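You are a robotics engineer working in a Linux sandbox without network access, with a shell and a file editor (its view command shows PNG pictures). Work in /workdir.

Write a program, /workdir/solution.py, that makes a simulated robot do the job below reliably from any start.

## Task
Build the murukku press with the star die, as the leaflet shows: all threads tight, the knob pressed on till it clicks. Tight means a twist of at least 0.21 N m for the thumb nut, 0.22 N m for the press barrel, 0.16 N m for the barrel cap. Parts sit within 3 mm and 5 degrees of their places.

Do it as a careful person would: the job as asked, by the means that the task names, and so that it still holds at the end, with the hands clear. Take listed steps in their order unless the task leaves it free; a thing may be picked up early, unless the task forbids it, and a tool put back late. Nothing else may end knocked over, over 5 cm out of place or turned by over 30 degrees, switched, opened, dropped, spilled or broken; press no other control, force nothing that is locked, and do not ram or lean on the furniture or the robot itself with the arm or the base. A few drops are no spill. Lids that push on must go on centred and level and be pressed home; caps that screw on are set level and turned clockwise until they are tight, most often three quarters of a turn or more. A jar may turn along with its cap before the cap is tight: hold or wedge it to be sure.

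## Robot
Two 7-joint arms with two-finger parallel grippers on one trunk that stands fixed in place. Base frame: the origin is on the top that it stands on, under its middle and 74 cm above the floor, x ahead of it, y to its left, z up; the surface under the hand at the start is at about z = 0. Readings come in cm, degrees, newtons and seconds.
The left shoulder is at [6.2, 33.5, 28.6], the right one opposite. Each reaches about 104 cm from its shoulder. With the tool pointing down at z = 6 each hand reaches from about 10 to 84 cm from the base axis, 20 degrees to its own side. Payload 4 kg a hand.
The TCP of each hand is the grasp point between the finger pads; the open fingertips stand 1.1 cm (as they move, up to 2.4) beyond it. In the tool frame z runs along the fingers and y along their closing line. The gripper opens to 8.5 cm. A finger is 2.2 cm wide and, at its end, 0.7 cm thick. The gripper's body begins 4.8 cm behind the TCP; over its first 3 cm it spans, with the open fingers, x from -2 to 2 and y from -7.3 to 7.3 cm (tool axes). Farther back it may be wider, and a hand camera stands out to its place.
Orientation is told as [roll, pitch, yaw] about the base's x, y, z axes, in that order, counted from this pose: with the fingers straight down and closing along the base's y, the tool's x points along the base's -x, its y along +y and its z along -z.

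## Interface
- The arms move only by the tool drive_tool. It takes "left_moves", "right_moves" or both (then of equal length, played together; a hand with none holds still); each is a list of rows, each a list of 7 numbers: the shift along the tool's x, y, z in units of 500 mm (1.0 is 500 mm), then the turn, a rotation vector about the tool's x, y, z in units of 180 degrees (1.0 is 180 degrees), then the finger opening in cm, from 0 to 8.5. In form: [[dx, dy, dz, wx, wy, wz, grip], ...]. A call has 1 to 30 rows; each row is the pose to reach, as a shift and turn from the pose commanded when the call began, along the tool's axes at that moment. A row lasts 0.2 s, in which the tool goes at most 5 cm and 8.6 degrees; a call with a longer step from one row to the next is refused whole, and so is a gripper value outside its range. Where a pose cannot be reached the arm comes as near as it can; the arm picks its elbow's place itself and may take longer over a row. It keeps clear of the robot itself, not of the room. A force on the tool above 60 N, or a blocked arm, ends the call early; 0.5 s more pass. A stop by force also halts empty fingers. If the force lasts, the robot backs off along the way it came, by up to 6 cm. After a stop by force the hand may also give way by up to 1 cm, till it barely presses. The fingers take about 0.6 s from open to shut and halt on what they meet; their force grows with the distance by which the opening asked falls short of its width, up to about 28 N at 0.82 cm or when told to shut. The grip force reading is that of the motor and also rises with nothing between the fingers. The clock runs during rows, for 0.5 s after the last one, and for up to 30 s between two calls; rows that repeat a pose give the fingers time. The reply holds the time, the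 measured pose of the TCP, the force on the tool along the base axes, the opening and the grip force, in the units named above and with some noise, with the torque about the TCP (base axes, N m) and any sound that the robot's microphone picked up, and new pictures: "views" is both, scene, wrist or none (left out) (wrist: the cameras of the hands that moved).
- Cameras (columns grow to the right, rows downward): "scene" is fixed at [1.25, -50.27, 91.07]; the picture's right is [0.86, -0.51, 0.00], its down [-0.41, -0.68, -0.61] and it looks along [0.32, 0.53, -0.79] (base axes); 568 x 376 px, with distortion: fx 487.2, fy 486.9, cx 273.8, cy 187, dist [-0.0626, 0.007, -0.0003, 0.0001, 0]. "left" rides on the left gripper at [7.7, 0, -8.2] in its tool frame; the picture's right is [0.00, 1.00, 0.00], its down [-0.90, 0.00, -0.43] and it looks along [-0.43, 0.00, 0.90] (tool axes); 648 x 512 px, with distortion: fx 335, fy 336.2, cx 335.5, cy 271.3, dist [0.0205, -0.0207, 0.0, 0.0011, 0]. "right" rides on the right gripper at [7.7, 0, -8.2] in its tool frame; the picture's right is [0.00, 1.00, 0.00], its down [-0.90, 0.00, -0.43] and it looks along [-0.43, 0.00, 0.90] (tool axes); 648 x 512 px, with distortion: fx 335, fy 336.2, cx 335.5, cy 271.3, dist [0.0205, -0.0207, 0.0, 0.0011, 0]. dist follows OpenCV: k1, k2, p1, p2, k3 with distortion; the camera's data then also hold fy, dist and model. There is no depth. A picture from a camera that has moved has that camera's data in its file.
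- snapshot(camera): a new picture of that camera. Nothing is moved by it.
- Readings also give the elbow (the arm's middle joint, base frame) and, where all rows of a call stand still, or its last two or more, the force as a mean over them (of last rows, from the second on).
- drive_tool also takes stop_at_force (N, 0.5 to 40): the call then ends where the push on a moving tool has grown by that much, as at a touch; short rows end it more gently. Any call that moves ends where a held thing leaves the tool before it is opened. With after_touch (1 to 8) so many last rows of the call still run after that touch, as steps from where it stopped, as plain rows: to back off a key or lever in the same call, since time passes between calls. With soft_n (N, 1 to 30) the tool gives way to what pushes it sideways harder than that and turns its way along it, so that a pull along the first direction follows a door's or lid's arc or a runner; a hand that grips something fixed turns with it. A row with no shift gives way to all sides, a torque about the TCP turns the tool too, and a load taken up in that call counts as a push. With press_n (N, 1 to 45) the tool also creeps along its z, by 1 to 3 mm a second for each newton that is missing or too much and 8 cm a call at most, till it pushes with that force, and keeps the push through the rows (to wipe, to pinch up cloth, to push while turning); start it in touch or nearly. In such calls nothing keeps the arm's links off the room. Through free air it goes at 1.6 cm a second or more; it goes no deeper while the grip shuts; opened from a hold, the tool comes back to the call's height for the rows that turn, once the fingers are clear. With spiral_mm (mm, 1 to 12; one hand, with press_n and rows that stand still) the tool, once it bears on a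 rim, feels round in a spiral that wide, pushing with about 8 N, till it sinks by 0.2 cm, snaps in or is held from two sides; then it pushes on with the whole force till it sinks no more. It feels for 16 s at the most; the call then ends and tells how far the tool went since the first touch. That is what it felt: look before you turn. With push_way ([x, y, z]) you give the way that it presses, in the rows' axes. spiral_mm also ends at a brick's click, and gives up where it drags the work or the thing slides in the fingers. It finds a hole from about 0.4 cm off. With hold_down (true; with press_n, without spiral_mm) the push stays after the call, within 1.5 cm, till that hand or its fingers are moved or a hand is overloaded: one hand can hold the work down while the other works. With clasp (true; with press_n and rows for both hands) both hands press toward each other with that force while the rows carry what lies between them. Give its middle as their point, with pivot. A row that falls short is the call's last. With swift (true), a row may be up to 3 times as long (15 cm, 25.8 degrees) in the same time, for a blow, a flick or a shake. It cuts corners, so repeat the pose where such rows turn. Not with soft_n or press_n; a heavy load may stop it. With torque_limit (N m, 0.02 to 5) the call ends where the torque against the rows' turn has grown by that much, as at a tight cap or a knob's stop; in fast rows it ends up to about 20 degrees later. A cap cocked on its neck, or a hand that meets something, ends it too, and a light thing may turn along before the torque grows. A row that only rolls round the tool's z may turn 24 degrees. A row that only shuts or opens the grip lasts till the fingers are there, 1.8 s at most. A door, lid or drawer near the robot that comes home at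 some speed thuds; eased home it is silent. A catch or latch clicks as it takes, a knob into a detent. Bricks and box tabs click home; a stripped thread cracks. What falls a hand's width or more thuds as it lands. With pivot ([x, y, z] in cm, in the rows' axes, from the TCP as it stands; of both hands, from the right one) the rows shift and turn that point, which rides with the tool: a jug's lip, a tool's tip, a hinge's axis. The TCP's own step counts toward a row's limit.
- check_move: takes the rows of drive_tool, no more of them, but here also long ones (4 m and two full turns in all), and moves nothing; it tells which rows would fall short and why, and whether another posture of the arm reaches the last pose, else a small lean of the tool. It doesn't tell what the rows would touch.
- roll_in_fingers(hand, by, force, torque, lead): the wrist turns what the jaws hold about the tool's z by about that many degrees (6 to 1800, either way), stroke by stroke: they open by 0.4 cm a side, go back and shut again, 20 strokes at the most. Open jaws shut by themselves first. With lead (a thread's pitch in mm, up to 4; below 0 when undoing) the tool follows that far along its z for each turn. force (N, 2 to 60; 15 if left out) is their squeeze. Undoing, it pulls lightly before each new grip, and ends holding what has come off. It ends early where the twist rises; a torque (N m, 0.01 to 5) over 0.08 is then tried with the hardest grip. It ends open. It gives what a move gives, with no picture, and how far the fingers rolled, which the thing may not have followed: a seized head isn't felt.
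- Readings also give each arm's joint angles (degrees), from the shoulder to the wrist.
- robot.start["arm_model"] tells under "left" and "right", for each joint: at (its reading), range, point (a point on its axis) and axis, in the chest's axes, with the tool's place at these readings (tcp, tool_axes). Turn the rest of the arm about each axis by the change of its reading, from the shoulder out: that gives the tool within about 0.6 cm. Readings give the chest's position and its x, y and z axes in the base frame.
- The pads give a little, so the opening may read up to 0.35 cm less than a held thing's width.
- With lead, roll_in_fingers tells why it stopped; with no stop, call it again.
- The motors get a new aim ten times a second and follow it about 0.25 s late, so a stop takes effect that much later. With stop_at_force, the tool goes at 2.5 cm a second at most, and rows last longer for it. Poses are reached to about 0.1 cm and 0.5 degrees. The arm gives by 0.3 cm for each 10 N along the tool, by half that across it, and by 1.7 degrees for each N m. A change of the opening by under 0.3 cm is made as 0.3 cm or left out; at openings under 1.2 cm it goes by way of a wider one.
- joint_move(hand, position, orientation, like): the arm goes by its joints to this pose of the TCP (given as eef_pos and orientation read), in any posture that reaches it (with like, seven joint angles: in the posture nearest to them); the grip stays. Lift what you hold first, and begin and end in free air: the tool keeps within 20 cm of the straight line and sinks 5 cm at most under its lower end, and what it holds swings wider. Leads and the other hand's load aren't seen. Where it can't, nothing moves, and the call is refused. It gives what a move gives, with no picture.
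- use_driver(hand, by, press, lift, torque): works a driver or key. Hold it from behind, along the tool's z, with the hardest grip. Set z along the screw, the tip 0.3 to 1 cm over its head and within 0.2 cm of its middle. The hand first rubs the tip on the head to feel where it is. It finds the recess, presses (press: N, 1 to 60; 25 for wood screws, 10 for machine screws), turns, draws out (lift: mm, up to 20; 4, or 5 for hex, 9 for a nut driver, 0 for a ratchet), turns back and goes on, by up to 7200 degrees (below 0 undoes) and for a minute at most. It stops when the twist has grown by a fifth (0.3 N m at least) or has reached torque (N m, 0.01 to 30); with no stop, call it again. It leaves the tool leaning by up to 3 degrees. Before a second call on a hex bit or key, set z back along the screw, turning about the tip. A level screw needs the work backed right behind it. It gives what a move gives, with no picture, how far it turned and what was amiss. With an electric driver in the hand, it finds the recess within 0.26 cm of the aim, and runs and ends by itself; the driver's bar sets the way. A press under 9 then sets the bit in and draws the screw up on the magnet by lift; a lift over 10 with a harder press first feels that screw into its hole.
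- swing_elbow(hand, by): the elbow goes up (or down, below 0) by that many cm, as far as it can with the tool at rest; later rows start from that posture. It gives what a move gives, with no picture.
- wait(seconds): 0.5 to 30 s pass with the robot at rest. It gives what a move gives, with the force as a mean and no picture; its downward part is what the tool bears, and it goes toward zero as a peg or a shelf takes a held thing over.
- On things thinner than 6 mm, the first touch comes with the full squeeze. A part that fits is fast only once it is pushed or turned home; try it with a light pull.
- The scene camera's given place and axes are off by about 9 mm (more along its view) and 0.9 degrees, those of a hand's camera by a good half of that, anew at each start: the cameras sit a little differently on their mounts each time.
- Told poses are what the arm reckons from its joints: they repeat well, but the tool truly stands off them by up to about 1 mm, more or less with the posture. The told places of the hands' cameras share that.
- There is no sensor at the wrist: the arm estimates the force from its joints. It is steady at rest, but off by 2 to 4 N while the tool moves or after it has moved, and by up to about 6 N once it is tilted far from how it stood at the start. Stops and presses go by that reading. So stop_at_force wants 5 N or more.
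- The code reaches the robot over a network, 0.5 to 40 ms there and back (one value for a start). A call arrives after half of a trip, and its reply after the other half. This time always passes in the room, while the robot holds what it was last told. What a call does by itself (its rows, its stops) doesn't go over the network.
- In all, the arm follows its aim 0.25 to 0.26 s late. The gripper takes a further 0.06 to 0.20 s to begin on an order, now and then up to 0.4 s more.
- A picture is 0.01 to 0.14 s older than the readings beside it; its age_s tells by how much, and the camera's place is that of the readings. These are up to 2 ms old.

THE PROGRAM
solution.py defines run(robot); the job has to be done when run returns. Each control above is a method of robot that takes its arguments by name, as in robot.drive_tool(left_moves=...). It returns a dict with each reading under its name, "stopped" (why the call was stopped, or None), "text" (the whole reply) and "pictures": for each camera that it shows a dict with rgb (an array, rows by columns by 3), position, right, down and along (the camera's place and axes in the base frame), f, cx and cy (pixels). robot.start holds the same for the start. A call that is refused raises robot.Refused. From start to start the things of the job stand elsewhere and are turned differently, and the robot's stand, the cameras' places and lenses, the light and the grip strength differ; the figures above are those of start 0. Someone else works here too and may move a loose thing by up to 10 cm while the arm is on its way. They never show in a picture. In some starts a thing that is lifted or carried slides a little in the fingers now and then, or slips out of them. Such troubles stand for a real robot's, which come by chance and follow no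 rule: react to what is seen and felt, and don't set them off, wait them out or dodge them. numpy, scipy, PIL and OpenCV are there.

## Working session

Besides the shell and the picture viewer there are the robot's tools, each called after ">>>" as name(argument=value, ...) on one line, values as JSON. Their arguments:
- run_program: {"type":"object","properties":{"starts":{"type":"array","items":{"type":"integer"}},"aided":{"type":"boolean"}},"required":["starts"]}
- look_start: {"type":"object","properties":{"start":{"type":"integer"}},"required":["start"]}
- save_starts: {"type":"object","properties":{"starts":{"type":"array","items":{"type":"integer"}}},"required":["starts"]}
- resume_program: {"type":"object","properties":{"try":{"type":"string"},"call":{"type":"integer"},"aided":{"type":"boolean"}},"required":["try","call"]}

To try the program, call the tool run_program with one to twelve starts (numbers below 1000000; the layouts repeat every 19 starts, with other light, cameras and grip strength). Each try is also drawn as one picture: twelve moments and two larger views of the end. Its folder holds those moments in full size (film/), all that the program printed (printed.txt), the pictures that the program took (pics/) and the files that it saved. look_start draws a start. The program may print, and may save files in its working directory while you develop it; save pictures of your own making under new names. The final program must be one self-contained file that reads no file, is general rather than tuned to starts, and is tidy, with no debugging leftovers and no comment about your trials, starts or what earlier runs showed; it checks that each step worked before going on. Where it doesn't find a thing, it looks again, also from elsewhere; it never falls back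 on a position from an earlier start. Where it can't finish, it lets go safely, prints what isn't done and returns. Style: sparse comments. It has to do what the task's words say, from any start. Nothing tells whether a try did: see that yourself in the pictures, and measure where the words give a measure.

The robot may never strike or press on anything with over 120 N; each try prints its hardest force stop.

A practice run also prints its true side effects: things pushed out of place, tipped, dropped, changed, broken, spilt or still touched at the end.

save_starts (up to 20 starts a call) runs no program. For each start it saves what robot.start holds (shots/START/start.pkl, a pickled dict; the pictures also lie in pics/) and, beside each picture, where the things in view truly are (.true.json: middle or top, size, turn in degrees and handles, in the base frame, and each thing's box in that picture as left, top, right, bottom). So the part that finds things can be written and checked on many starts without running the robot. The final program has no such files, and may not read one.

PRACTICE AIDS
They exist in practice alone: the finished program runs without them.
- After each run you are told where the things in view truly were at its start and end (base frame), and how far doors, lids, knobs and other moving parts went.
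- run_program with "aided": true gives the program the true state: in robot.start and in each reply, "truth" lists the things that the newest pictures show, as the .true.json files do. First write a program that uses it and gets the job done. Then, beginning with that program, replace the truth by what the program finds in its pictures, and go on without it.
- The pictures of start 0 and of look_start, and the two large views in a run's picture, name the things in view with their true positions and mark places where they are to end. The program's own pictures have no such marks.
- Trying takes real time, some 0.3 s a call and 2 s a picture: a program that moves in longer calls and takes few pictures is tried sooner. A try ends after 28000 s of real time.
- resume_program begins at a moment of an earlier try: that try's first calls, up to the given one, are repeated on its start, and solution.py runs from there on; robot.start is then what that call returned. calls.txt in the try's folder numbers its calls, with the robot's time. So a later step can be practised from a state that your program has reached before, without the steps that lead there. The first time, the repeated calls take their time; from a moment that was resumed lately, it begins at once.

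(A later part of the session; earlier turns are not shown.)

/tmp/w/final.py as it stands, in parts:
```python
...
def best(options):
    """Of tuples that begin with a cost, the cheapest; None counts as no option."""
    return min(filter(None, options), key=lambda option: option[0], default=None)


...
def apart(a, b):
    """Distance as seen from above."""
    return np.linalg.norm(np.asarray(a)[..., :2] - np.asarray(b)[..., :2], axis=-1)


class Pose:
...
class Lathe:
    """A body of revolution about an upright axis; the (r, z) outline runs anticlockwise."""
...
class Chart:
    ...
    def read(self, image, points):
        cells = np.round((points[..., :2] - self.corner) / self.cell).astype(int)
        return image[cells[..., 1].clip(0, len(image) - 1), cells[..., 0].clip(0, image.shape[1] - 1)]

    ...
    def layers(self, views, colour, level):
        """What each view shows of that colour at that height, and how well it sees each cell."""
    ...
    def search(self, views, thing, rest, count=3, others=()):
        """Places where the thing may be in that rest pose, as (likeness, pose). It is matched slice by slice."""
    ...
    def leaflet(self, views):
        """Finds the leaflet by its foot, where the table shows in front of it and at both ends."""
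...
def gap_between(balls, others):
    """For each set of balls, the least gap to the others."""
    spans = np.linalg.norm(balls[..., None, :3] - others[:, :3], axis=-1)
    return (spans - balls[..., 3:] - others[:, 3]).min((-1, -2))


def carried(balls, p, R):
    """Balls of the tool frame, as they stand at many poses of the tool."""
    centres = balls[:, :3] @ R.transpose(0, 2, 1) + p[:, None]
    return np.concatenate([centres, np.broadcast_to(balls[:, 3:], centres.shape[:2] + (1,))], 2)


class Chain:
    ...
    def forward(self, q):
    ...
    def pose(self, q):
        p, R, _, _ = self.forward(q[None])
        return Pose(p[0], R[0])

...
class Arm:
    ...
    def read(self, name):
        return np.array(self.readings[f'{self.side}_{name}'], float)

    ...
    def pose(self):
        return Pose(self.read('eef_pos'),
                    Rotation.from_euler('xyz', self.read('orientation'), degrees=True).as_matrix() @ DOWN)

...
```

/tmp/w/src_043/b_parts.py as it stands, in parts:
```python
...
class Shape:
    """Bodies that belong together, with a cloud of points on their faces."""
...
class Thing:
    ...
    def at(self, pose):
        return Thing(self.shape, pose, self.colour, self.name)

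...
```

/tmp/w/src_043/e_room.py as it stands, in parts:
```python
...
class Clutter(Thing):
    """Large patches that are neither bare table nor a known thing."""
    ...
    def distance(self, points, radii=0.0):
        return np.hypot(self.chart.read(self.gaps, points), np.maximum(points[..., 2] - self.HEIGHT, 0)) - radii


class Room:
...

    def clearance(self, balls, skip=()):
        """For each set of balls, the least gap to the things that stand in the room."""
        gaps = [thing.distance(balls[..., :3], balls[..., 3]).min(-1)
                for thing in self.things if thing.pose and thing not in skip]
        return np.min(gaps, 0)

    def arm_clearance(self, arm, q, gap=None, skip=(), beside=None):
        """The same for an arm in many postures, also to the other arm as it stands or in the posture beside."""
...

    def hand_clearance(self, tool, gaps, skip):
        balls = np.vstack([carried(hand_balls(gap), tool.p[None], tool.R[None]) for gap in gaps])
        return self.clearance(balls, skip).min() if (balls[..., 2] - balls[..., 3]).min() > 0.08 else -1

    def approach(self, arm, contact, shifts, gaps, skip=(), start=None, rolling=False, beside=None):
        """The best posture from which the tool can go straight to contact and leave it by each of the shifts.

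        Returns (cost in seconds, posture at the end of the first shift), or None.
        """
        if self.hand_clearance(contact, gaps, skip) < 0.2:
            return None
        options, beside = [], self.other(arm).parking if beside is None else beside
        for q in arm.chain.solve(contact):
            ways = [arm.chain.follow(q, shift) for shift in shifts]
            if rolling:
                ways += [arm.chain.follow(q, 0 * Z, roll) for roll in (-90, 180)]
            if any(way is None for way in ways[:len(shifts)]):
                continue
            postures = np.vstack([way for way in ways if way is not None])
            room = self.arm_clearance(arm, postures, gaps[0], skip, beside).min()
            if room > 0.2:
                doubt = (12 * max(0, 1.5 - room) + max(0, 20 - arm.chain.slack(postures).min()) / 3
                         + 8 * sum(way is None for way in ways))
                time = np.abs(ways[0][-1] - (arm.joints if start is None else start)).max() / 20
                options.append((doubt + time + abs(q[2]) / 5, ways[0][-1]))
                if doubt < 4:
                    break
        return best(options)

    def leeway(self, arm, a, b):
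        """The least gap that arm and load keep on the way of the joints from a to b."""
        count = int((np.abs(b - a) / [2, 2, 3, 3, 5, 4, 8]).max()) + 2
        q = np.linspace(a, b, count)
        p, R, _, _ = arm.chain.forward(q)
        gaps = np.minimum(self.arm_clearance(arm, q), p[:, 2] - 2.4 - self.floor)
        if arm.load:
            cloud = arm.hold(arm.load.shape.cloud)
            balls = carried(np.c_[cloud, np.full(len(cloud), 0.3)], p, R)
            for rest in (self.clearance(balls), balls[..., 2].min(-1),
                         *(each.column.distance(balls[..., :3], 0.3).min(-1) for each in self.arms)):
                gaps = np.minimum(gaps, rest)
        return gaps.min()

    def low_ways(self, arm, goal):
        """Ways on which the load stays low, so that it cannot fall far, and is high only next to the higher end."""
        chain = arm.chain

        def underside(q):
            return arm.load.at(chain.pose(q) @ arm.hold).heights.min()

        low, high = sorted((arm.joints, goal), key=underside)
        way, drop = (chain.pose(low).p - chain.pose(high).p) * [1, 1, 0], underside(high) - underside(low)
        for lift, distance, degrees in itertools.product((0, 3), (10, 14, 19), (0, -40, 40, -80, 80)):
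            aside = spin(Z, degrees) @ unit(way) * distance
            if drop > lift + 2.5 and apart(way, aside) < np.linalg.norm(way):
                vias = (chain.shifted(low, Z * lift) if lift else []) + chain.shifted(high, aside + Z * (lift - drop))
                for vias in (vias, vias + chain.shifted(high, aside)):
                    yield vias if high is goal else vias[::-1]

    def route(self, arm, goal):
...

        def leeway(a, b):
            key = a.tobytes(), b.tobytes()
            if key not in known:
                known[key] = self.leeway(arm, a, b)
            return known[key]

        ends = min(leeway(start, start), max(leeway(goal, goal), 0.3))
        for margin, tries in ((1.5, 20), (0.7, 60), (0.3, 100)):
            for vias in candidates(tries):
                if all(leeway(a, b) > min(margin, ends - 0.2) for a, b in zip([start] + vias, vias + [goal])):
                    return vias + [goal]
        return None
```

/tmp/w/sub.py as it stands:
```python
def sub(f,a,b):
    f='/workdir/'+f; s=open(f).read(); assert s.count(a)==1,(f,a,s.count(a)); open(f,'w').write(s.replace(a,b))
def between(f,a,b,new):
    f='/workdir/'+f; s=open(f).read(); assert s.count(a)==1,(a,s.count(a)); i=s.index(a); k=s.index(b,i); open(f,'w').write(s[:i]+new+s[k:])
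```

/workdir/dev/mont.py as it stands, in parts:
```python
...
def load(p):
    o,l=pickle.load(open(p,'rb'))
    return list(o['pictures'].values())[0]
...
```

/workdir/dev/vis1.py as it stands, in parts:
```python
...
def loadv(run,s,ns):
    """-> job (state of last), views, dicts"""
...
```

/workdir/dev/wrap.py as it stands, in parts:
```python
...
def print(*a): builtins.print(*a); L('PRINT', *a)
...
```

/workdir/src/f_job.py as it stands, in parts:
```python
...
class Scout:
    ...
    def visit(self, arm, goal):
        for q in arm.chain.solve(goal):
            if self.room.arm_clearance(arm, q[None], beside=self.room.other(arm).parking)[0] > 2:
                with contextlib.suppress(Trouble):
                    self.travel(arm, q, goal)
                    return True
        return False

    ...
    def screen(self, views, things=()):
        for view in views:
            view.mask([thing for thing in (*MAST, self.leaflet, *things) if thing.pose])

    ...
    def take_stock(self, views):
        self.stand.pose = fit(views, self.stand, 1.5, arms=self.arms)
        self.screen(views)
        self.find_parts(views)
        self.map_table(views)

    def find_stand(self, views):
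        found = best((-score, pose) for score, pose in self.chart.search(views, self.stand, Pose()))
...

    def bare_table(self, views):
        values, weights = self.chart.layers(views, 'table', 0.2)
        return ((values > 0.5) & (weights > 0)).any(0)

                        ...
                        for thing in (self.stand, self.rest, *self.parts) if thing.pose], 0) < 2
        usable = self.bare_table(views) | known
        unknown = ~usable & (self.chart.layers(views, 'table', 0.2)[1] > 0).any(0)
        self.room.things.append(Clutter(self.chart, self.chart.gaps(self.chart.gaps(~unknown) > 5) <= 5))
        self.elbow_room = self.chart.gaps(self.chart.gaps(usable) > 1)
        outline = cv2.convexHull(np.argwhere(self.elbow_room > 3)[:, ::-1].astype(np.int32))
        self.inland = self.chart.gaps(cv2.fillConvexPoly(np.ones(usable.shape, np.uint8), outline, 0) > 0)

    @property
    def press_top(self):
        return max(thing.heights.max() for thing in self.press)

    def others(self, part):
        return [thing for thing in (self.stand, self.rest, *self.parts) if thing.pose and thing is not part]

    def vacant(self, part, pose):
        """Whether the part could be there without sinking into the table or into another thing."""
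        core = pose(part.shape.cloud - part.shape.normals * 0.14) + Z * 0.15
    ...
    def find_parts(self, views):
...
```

View /workdir/my/a.jpg

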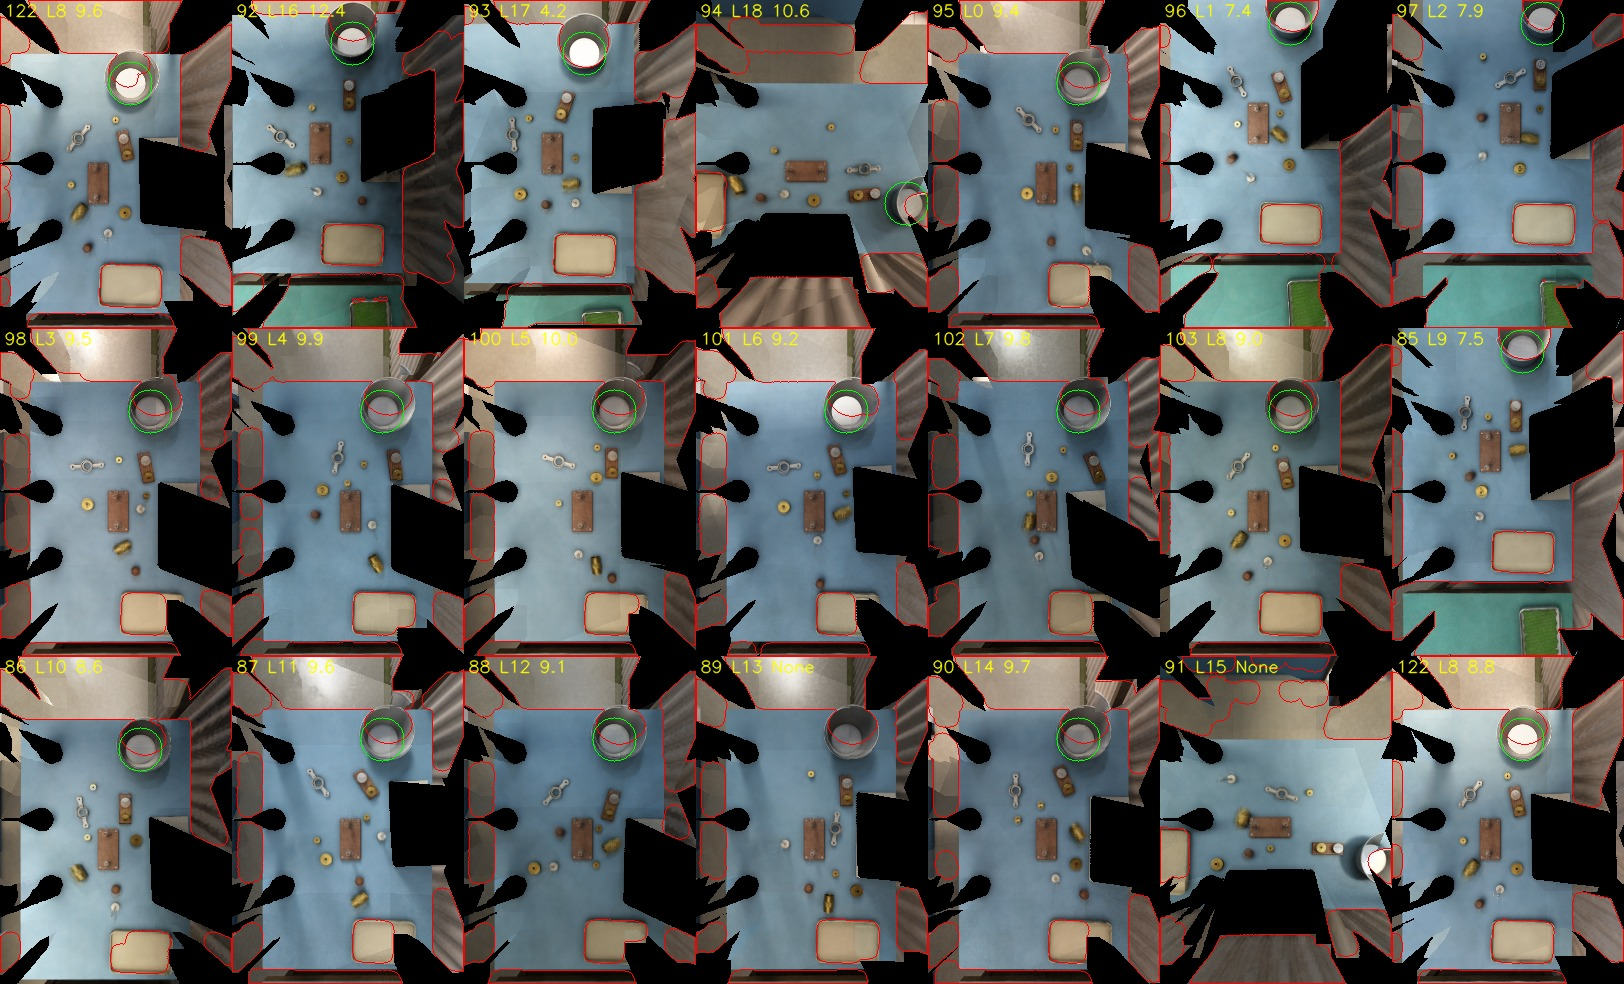

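```bash
cd /workdir; cat > /tmp/w/e.py <<'E'
exec(open('/workdir/dev/sub.py').read())
F,E='src/f_job.py','src/e_room.py'
between(F,"    def bare_table(self, views):","    @property\n    def press_top","""    def bare_table(self, views, level=0.2):
        \"\"\"The cells through which, at that height, some view shows bare table.\"\"\"
        values, weights = self.chart.layers(views, 'table', level)
        return ((values > 0.5) & (weights > 0)).any(0)

    def patches(self, views, level, known):
        unknown = ~(self.bare_table(views, level) | known) & (self.chart.layers(views, 'table', level)[1] > 0).any(0)
        return self.chart.gaps(self.chart.gaps(~unknown) > 5) <= 5

    def map_table(self, views):
        known = np.min([thing.distance(self.chart.points + Z * 0.5)
                        for thing in (self.stand, self.rest, *self.parts) if thing.pose], 0) < 2
        self.elbow_room = self.chart.gaps(self.chart.gaps(self.bare_table(views) | known) > 1)
        outline = cv2.convexHull(np.argwhere(self.elbow_room > 3)[:, ::-1].astype(np.int32))
        self.inland = self.chart.gaps(cv2.fillConvexPoly(np.ones(known.shape, np.uint8), outline, 0) > 0)
        # A steel basin mirrors the table, so its outline shows only at the height of its rim.
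        rims = self.patches(views, Clutter.HEIGHT - 0.5, known) & (self.inland > 5)
        self.room.things.append(Clutter(self.chart, self.patches(views, 0.2, known) | rims))

""")
between(E,"    def clearance(self, balls, skip=()):","    def hand_clearance(","""    def gaps(self, balls, skip=()):
        \"\"\"For each thing that stands in the room and each set of balls, the least gap between them.\"\"\"
        return [thing.distance(balls[..., :3], balls[..., 3]).min(-1)
                for thing in self.things if thing.pose and thing not in skip]

    def clearance(self, balls, skip=()):
        return np.min(self.gaps(balls, skip), 0)

    def arm_gaps(self, arm, q, gap=None, skip=(), beside=None):
        \"\"\"The same for an arm in many postures, also to the table and the robot, its other arm being beside.\"\"\"
        other = self.other(arm)
        balls = arm.balls(q, gap)
        links = balls[..., 3] > 4.1
        balls[..., 3] += links
        stout = balls[:, balls[0, :, 3] > 1.4]
        theirs = other.balls((other.joints if beside is None else beside)[None])[0]
        hand = balls[:, :-10]
        robot = np.array([gap_between(stout, theirs[theirs[:, 3] > 0.9]) - 1.5,
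                          other.column.distance(balls[..., :3], balls[..., 3]).min(-1) - 0.7,
                          arm.column.distance(hand[..., :3], hand[..., 3]).min(-1) - 0.7])
        return np.vstack([self.gaps(balls, skip), robot + 1.2 * self.tight, (stout[..., 2] - stout[..., 3]).min(-1)])

""")
sub(E,"self.arm_clearance(arm, postures, gaps[0], skip, beside).min()","self.arm_gaps(arm, postures, gaps[0], skip, beside).min()")
sub(F,"self.room.arm_clearance(arm, q[None], beside=self.room.other(arm).parking)[0] > 2","self.room.arm_gaps(arm, q[None], beside=self.room.other(arm).parking).min() > 2")
between(E,"    def leeway(self, arm, a, b):","    def low_ways(","""    def passage(self, arm, a, b):
        \"\"\"The tool's places on the way of the joints from a to b, and all gaps that arm and load keep there.\"\"\"
        count = int((np.abs(b - a) / [2, 2, 3, 3, 5, 4, 8]).max()) + 2
        q = np.linspace(a, b, count)
        p, R, _, _ = arm.chain.forward(q)
        gaps = [*self.arm_gaps(arm, q), p[:, 2] - 2.4 - self.floor]
        if arm.load:
            cloud = arm.hold(arm.load.shape.cloud)
            balls = carried(np.c_[cloud, np.full(len(cloud), 0.3)], p, R)
            gaps += [*self.gaps(balls), balls[..., 2].min(-1),
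                     *(each.column.distance(balls[..., :3], 0.3).min(-1) for each in self.arms)]
        return p, np.array(gaps)

""")
between(E,"        def leeway(a, b):","        for margin, tries in","""        def leeway(a, b):
            \"\"\"The least gap, but for those that are narrow at an end of the route and widen away from it.\"\"\"
            key = a.tobytes(), b.tobytes()
            if key not in known:
                p, gaps = self.passage(arm, a, b)
                excused = [gaps > narrow[:, :1] - 0.2 + 0.12 * np.linalg.norm(p - end[0], axis=1)
                           for end, narrow in ((first, at_first), (last, np.maximum(at_last, 0.3)))]
                known[key] = gaps[~np.any(excused, 0)].min(initial=np.inf)
            return known[key]

        (first, at_first), (last, at_last) = self.passage(arm, start, start), self.passage(arm, goal, goal)
""")
sub(E,"leeway(a, b) > min(margin, ends - 0.2) for","leeway(a, b) > margin for")
E
python3 /tmp/w/e.py; grep -n "arm_clearance\|\.leeway" src/*.py dev/*.py | cut -c1-120; export OMP_NUM_THREADS=1 OPENBLAS_NUM_THREADS=1; python3 dev/clutter.py 43:122 $(for s in 92 93 94 95 96 97 98 99 100 101 102 103; do echo 33:$s; done) $(for s in 85 86 87 88 89 90 91; do echo 28:$s; done) 42:122; cat dev/plan_test.py; cat dev/move_test.py
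```

```text
dev/plan_test.py:62:        print('   why',arm.side,a,b,arm.chain.pose(a).p,arm.chain.pose(b).p,o,s.room.arm_clearance(a
['122 L8 3.1', '92 L16 1.5', '93 L17 0.5', '94 L18 8.0', '95 L0 0.5', '96 L1 0.5', '97 L2 6.5', '98 L3 0.5', '99 L4 0.5', '100 L5 0.5', '101 L6 0.0', '102 L7 0.5', '103 L8 0.5', '85 L9 0.5', '86 L10 1.4', '87 L11 0.5', '88 L12 0.5', '89 L13 None', '90 L14 0.5', '91 L15 None', '122 L8 0.5'] [22.0, 22.0, 8.1]
import sys,glob,json,time; sys.path.insert(0,'/workdir/dev'); from mock import Mock
exec(''.join(open(f).read() for f in sorted(glob.glob('/workdir/src/[a-f]_*.py'))))
from multiprocessing import Pool
G=globals(); np.set_printoptions(precision=1,suppress=True,linewidth=200)
ST={1:(29,20),2:(39,20),8:(29,-10),9:(29,20),10:(34,-15),15:(35,-4),16:(24,10),17:(24,5),18:(35,-4),7:(39,-10)}
NAMES={'press yoke':'yoke','thumb nut':'thumb nut','star die':'star die','press barrel':'barrel','plunger':'plunger','barrel cap':'cap','plunger knob':'knob'}
def truth(n):
    d={}
    for f in glob.glob(f'/workdir/shots/{n}/pics/*.true.json'):
        for t in json.load(open(f))['things']: d[t['name'],round(t['centre'][0]),round(t['centre'][1])]=t
    return list(d.values())
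class M2(Mock):
    cut=0
    def drive_tool(s,**k):
        key='left_moves' if k.get('left_moves') else 'right_moves'; cut=k.get('stop_at_force')==7 and s.cut
        if cut: k[key]=(np.array(k[key])*([1-cut/(50*np.linalg.norm(k[key][-1][:3]))]*3+[1]*4)).tolist()
        o=Mock.drive_tool(s,**k); o['stopped']='force' if cut else None; h='left' if k.get('left_moves') else 'right'
        if s.gap[h]==0: s.gap[h]=s.width; o=s.reply()
        if k.get('press_n'): o['heard']='snap'
        return o
    def roll_in_fingers(s,hand,**k): s.t+=20; s.gap[hand]=s.width if k['by']<0 else 7; return s.reply('torque asked',**{'fingers rolled':900})
class V: tool=None
class J(Job):
    def look(s,arm): v=V(); v.arm=arm; v.tool=arm.pose; s.robot.t+=.5; return v
    def screen(s,v): pass
    def find_stand(s,v): s.stand.pose=Pose([*ST.get(s.n,(39,-10)),0],spin(Z,0 if s.n in(15,18) else 90)); return True
    def find_leaflet(s,v):
        t=[t for t in truth(s.n) if 'leaf' in t['name']][0]; R=spin(Z,t['yaw']+90); foot=Pose(np.array(t['centre'])*[1,1,0]-R[:,0]*9.6,R)
        s.leaflet.pose=foot@Pose(Z*.2,spin(Y,-61)); back=foot@Pose(X*LEAFLET_DEPTH,spin(Y,-100)); s.back=b=spin(Z,-90 if s.n in(15,18) else 0)
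        s.room.things+=[Thing(LEAFLET,back+back.R[:,0]*-3.4),Thing(WALL,Pose(s.stand.pose.p+b[:,0]*41,b))]; return True
    def find_parts(s,v):
        rng=np.random.default_rng(s.seed)
        for t in truth(s.n):
            P=Pose(np.array(t['centre'])*[1,1,0]+rng.normal(0,[.15,.15,0]),spin(Z,t['yaw']))
            if t['name'] in NAMES:
                p=[p for p in s.parts if p.name==NAMES[t['name']] and not p.pose][0]
                p.pose=(P if p.name in('yoke','barrel') else Pose(P.p))@p.rests[0]
            if t['name']=='die rest': s.rest.pose=P
        if s.rest.pose.local(s.die.pose.p)[0]>0: s.rest.pose=s.rest.pose@Pose(R=spin(Z,180))
        s.rng=rng
    def mount(s,step):
        p=step.part
        if s.seed>=100 and not s.setbacks:  # fallen anywhere between its place and the stand
            for _ in range(99):
                at=(p.middle+(s.stand.pose.p-p.middle)*s.rng.random()+s.rng.normal(0,5,3))*[1,1,0]
                pose=Pose(at,spin(Z,s.rng.uniform(0,360)))@p.rests[s.rng.integers(p is s.die,len(p.rests))]
                if s.room.clearance(np.c_[pose(p.shape.cloud),p.shape.cloud[:,0]*0][None],[p])[0]>0 and all(apart(at,a.column.pose.p)>9 for a in s.arms): p.pose=pose; break
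        s.at=p.middle,p.pose.tilt; s.robot.width=p.width
        Job.mount(s,step)
    def map_table(s,v):
        L=Pose(s.stand.pose.p,s.back).local(s.chart.points); x,y=L[...,0],L[...,1]
        bad=(x<-40)|(x>41)|(abs(y)>65)|(np.hypot(x-16,y-50)<12)|((abs(x-16)<15)&(abs(y+50)<10))
        s.room.things.append(Clutter(s.chart,bad)); s.elbow_room=s.chart.gaps(bad); s.inland=s.chart.gaps((x<-37)|(x>38)|(abs(y)>62))
    def still_there(s,*a): return True
    def check_hold(s,*a): return 1
    def why(s,arm,a,b):
        q=np.linspace(a,b,30); balls=arm.balls(q); o={}
        for k,t in enumerate(s.room.things):
            if t.pose:
                d=t.distance(balls[...,:3],balls[...,3]).min(-1)
                if d.min()<2.5: o[t.name or k]=d[[0,d.argmin(),-1]].round(1).tolist(),int(d.argmin())
        print('   why',arm.side,a,b,arm.chain.pose(a).p,arm.chain.pose(b).p,o,s.room.arm_clearance(arm,q)[::3],'other',s.room.other(arm).pose.p)
    def travel(s,arm,q,goal=None):
        try: Job.travel(s,arm,q,goal)
        except NoWay: s.notes.append('NOWAY'); raise
    def put_down(s,arm,t):
        p=arm.load; Job.put_down(s,arm,t); s.notes.append(f'->{p.middle[:2].round()}')
        if len(s.notes)>30: raise SystemError
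    def hand_over(s,arm):
        t0=time.time(); a=Job.hand_over(s,arm); s.notes.append(f'H{(a.pose@a.hold).p.round()}{time.time()-t0:.0f}s'); return a
    wrong=True
    def lower(s,arm,step):
        s.robot.cut=step.lead and step.stop-step.home
        if step.part.name=='cap' and s.wrong: s.robot.cut=0; s.wrong=False; s.expected=True
        try: return Job.lower(s,arm,step)
        finally: s.robot.cut=0
    def set_aside(s,step): s.robot.width=step.part.width; Job.set_aside(s,step)
    expected=False
    def free_hands(s):
        if not s.expected: raise SystemError(s.at)
        s.expected=False; Job.free_hands(s)
    def pick(s,arm,part,grasp,op):
        s.robot.width=part.width; tool=part.pose@grasp
        if part.pose.tilt>45 or angle(tool.axis,-Z)>5: s.notes.append(f"{part.name[-4:]}{part.pose.tilt:.0f}:{arm.side[0]}{angle(tool.axis,-Z):.0f}/c{s.room.hand_clearance(tool,[op],[part]):.1f}"+(f"/j3={arm.joints[2]:.0f}" if abs(arm.joints[2])>15 else ''))
        return Job.pick(s,arm,part,grasp,op)
fit=lambda views,thing,*a,**k: thing.pose
likeness=lambda *a: 1
_sw=Arm.swing; HIGH={}
def swing(arm,q,goal=None):
    if arm.load:
        qs=np.linspace(arm.joints,q,8); z=np.array([(arm.chain.pose(x)@arm.hold)(arm.load.shape.cloud)[:,2].min() for x in qs]); dt=np.abs(q-arm.joints).max()/20+.7
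        HIGH.setdefault(arm.load.name,[]).append((dt,dt*(z>7.5).mean()))
    _sw(arm,q,goal)
Arm.swing=swing
def one(a):
    HIGH.clear()
    n=a%100; t0=time.time(); r=M2(G,n); j=J(r); j.n=n; j.seed=a; j.notes=[]
    try: j.build()
    except (Trouble,SystemError) as e: print(a,'FAILED',e)
    print(a,round(r.t),r.n,f'{time.time()-t0:.0f}s',*j.notes,'|',*(f'{k[-3:]} {np.sum(v,0)[1]:.0f}/{np.sum(v,0)[0]:.0f}' for k,v in HIGH.items()),flush=True)
if __name__=='__main__':
    with Pool(2) as P: P.map(one,list(eval(sys.argv[1])),1)
"""planner alone on parts that were moved (seed<100) or have fallen (seed>=100)"""
src=open('/workdir/dev/plan_test.py').read().split("def one(a)")[0]; exec(src)
import copy
_jobs={}
def setup(n,k,seed):
    if n not in _jobs:
        r=M2(G,n); j=J(r); j.n=n; j.seed=n; j.notes=[]; j.wrong=False; j.survey(); _jobs[n]=j,[p.pose for p in j.parts],dict(r.q),dict(r.cmd),dict(j.readings)
    j,poses,q,cmd,rd=_jobs[n]; r=j.robot; r.q,r.cmd,r.gap=dict(q),dict(cmd),dict(left=8.5,right=8.5); j.readings.update(rd); j.notes=[]; j.setbacks=0
    for a in j.arms: a.load=None; a.parked=False; a.aim=a.pose; a.grip=8.5
    for p,P in zip(j.parts,poses): p.pose=P
    j.press=[j.stand]
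    for st in j.steps: st.fastened=False
    for st in j.steps[:k]: st.part.pose=st.seat(st.home); j.press.append(st.part)
    st=j.steps[k]; p=st.part; rng=np.random.default_rng([n,k,seed]); home=p.middle; first=p.pose; r.width=p.width
    for _ in range(999):
        if seed<100:
            pose=first+spin(Z,rng.uniform(0,360))[:,0]*rng.uniform(5,10)
            if p is j.die: pose=pose+Z*-pose.p[2]
        else:
            f=0 if rng.random()<.65 else rng.random()
            at=(home+(j.stand.pose.p-home)*f+rng.normal(0,4.5,3))*[1,1,0]
            i=rng.integers(p is j.die,len(p.rests))
            if p is j.yoke and rng.random()<.7: i=0
            pose=Pose(at,spin(Z,rng.uniform(0,360)))@p.rests[i]
        c=pose(p.shape.cloud); foot=Pose(j.leaflet.pose.p,spin(Z,bearing(j.leaflet.pose.R[:,0]))).local(c)
        if j.room.clearance(np.c_[c,c[:,0]*0][None],[p])[0]>(.5 if seed<100 else 0) and all(apart(c,a.column.pose.p).min()>5.5 for a in j.arms) and not ((foot[:,0]>0)&(abs(foot[:,1])<21)).any(): p.pose=pose; break
    d={t.name or {3:'stand',4:'rest',5:'leaf'}.get(i,i):round(float(t.distance(c).min()),1) for i,t in enumerate(j.room.things) if t.pose and t is not p}
    j.at=p.middle.round(1),round(p.pose.tilt),round(bearing(pose.R[:,0])),{a:b for a,b in d.items() if b<4}
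    return j,st
def case(a):
    j,st=setup(*a); t=time.time()
    try:
        if FULL: j.attempt(lambda st: Job.mount(j,st),st)
        else: j.plan(st)
        ok=True
    except (Trouble,SystemError) as e: print(a,st.part.name,'FAILED',e,*j.at,*j.notes,f'{time.time()-t:.0f}s',flush=True); ok=False
    return a[1],ok
FULL=len(sys.argv)>2
if FULL: J.free_hands=Job.free_hands
if __name__=='__main__':
    with Pool(2) as P: R=P.map(case,eval(sys.argv[1]),8)
    print([(k,sum(not o for kk,o in R if kk==k),sum(kk==k for kk,o in R)) for k in range(8)])
```

View /workdir/my/a.jpg

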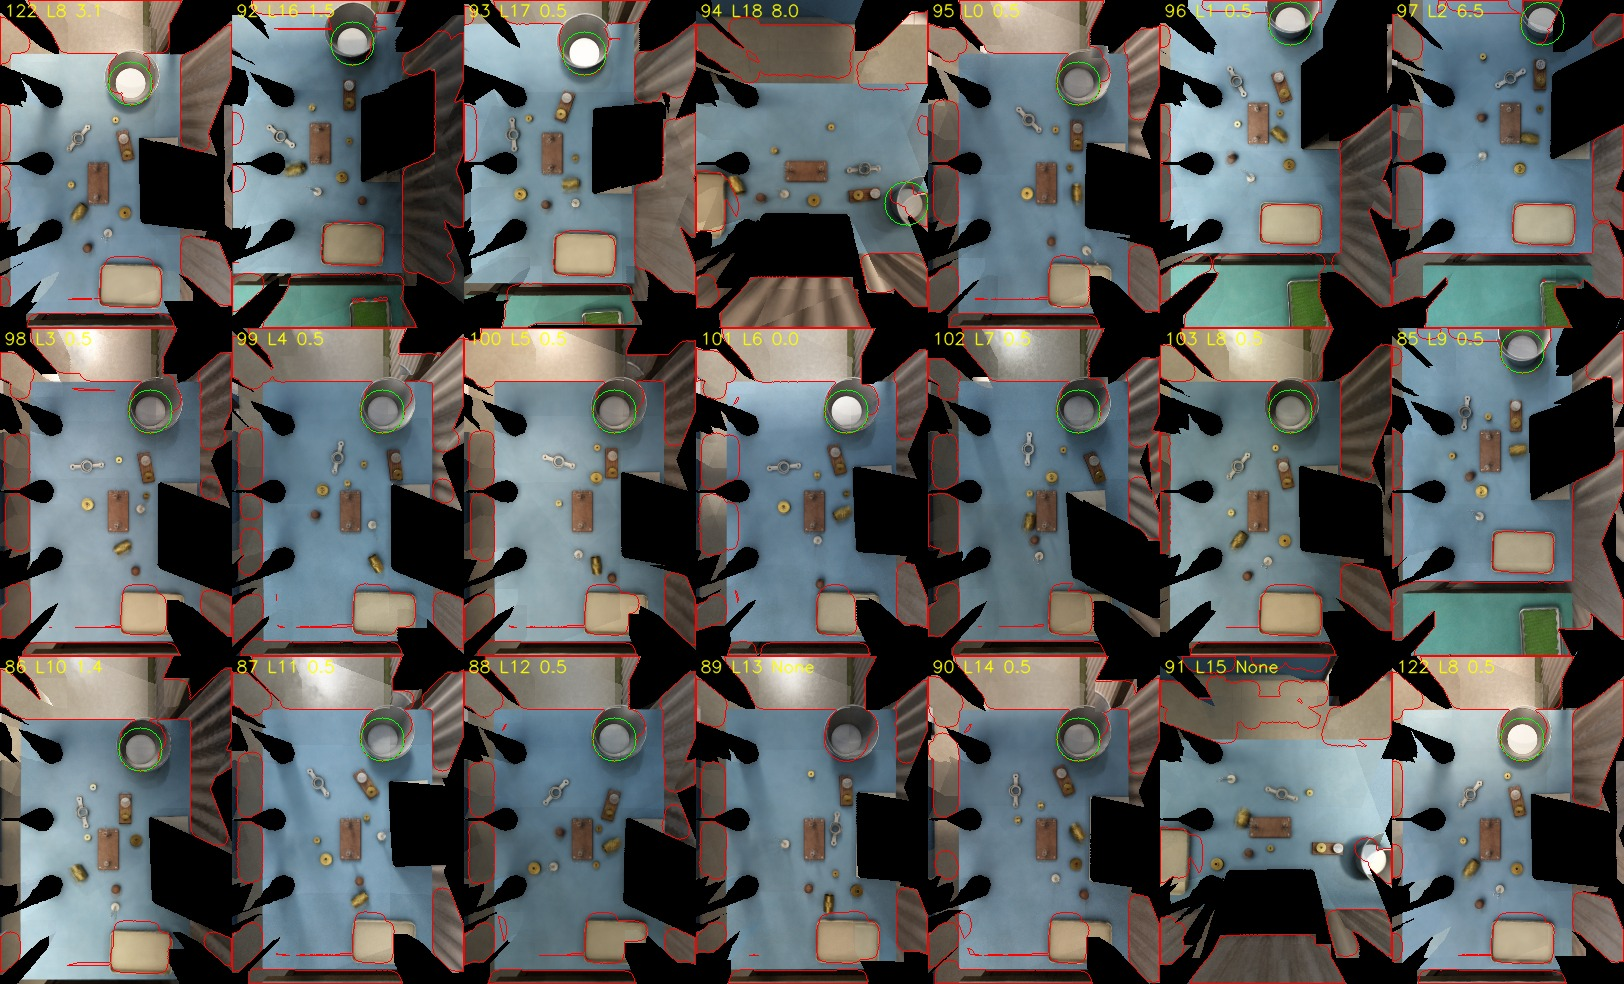

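```bash
cd /workdir; cat > /tmp/w/e.py <<'E'
exec(open('/workdir/dev/sub.py').read())
F,B='src/f_job.py','src/b_parts.py'
between(F,"    def bare_table(self, views, level=0.2):","    @property\n    def press_top","""    def find_basin(self, views):
        \"\"\"Its flared steel wall mirrors the table, so the map of the table alone would miss its rim.\"\"\"
        basin = Thing(BASIN, None, 'pale')
        found = best((-score, pose) for score, pose in self.chart.search(views, basin, Pose(), 8) if score > 0.3)
        if found:
            self.room.things.append(basin.at(found[1]))

    def bare_table(self, views):
        values, weights = self.chart.layers(views, 'table', 0.2)
        return ((values > 0.5) & (weights > 0)).any(0)

    def map_table(self, views):
        known = np.min([thing.distance(self.chart.points + Z * 0.5)
                        for thing in (self.stand, self.rest, *self.parts) if thing.pose], 0) < 2
        usable = self.bare_table(views) | known
        unknown = ~usable & (self.chart.layers(views, 'table', 0.2)[1] > 0).any(0)
        self.room.things.append(Clutter(self.chart, self.chart.gaps(self.chart.gaps(~unknown) > 5) <= 5))
        self.elbow_room = self.chart.gaps(self.chart.gaps(usable) > 1)
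        outline = cv2.convexHull(np.argwhere(self.elbow_room > 3)[:, ::-1].astype(np.int32))
        self.inland = self.chart.gaps(cv2.fillConvexPoly(np.ones(usable.shape, np.uint8), outline, 0) > 0)

""")
sub(F,"""        self.find_parts(views)
        self.map_table(views)
""","""        self.find_parts(views)
        self.find_basin(views)
        self.map_table(views)
""")
sub(B,"WALL = ","BASIN = Shape(Lathe([(0, 0), (8, 0), (11, 8.1), (0, 8.1)]), pitch=1.5)\nWALL = ")
E
python3 /tmp/w/e.py; cat > dev/basin.py <<'E'
"""python3 dev/basin.py RUN:START ..: basin search against the truth"""
exec(open('/workdir/dev/room.py').read())
from multiprocessing import Pool
def one(a):
    run,s=map(int,a.split(':'))
    L=[l.split() for l in open(f'/workdir/runs/{run:03d}_start{s}/log.txt').read().split('\nsurvey')[0].split('\n') if l.startswith('look')]
    j,vs,ds=loadv(run,s,[int(l[1]) for l in L]); k,_,d2=loadv(run,s,len(L)+1)
    for a_,e in zip(j.arms,d2[0]['eyes']): a_.eye=e
    j.leaflet.pose=k.leaflet.pose; j.screen(vs)
    T=[t['centre'] for d in ds for t in d['truth'] or [] if 'basin' in t['name']]; t=time.time()
    o=sorted(j.chart.search(vs,Thing(BASIN,None,'pale'),Pose(),8),key=lambda x:-x[0])
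    j.room.things=[]; j.find_basin(vs); got=j.room.things and j.room.things[0].pose.p[:2]
    return f"{a} L{s%19} true {T[:1]} got {got} "+' '.join(f'{x[0]:.2f}@{x[1].p[:2].round()}' for x in o[:1]+[x for x in o if apart(x[1].p,o[0][1].p)>3][:1])+f' {time.time()-t:.0f}s'
with Pool(2) as P: print('\n'.join(P.map(one,sys.argv[1:],1)))
E
export OMP_NUM_THREADS=1 OPENBLAS_NUM_THREADS=1; python3 dev/basin.py 43:122 $(for s in 92 93 94 95 96 97 98 99 100 101 102 103; do echo 33:$s; done) $(for s in 85 86 87 88 89 90 91; do echo 28:$s; done)
```

```text
43:122 L8 true [[45.0, 40.0, 4.1]] got [] 0.30@[63. 73.] 0.27@[63. 77.] 2s
33:92 L16 true [[40.0, 60.0, 4.1]] got [40.   59.81] 0.64@[40. 60.] 0.17@[72. 47.] 3s
33:93 L17 true [[40.0, 55.0, 4.1]] got [40.02 54.81] 0.71@[40. 55.] 0.11@[24. 74.] 2s
33:94 L18 true [] got [ 84.75 -20.01] 0.55@[ 85. -20.] 0.11@[ 87. -60.] 3s
33:95 L0 true [] got [54.94 39.84] 0.73@[55. 40.] 0.18@[57. 37.] 5s
33:96 L1 true [[45.0, 70.0, 4.1]] got [45.14 70.31] 0.67@[45. 70.] 0.23@[44. 73.] 3s
33:97 L2 true [[55.0, 70.0, 4.1]] got [55.27 70.18] 0.64@[55. 70.] 0.23@[55. 74.] 3s
33:98 L3 true [] got [ 48.12 -56.68] 0.32@[ 48. -57.] 0.15@[ 88. -58.] 2s
33:99 L4 true [[55.0, 40.0, 4.1]] got [54.92 39.75] 0.71@[55. 40.] 0.15@[ 85. -55.] 3s
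33:100 L5 true [] got [] 0.29@[ 48. -57.] 0.14@[87. 62.] 3s
33:101 L6 true [] got [54.94 39.83] 0.80@[55. 40.] 0.22@[58. 38.] 3s
33:102 L7 true [] got [54.99 39.97] 0.74@[55. 40.] 0.20@[57. 37.] 3s
33:103 L8 true [[45.0, 40.0, 4.1]] got [] 0.21@[45. 38.] 0.21@[ 76. -44.] 2s
28:85 L9 true [[45.0, 70.0, 4.1]] got [45.08 70.37] 0.65@[45. 70.] 0.16@[42. 74.] 3s
28:86 L10 true [[50.0, 35.0, 4.1]] got [] 0.28@[ 43. -61.] 0.25@[89. 62.] 3s
28:87 L11 true [] got [54.96 39.85] 0.74@[55. 40.] 0.14@[-13. -60.] 4s
28:88 L12 true [] got [54.82 39.93] 0.73@[55. 40.] 0.17@[ 88. -63.] 3s
28:89 L13 true [] got [54.84 39.95] 0.77@[55. 40.] 0.17@[ -9. -50.] 3s
28:90 L14 true [] got [54.99 39.85] 0.73@[55. 40.] 0.16@[58. 37.] 3s
28:91 L15 true [] got [ 84.76 -19.85] 0.54@[ 85. -20.] 0.10@[-10. -52.] 3s
```

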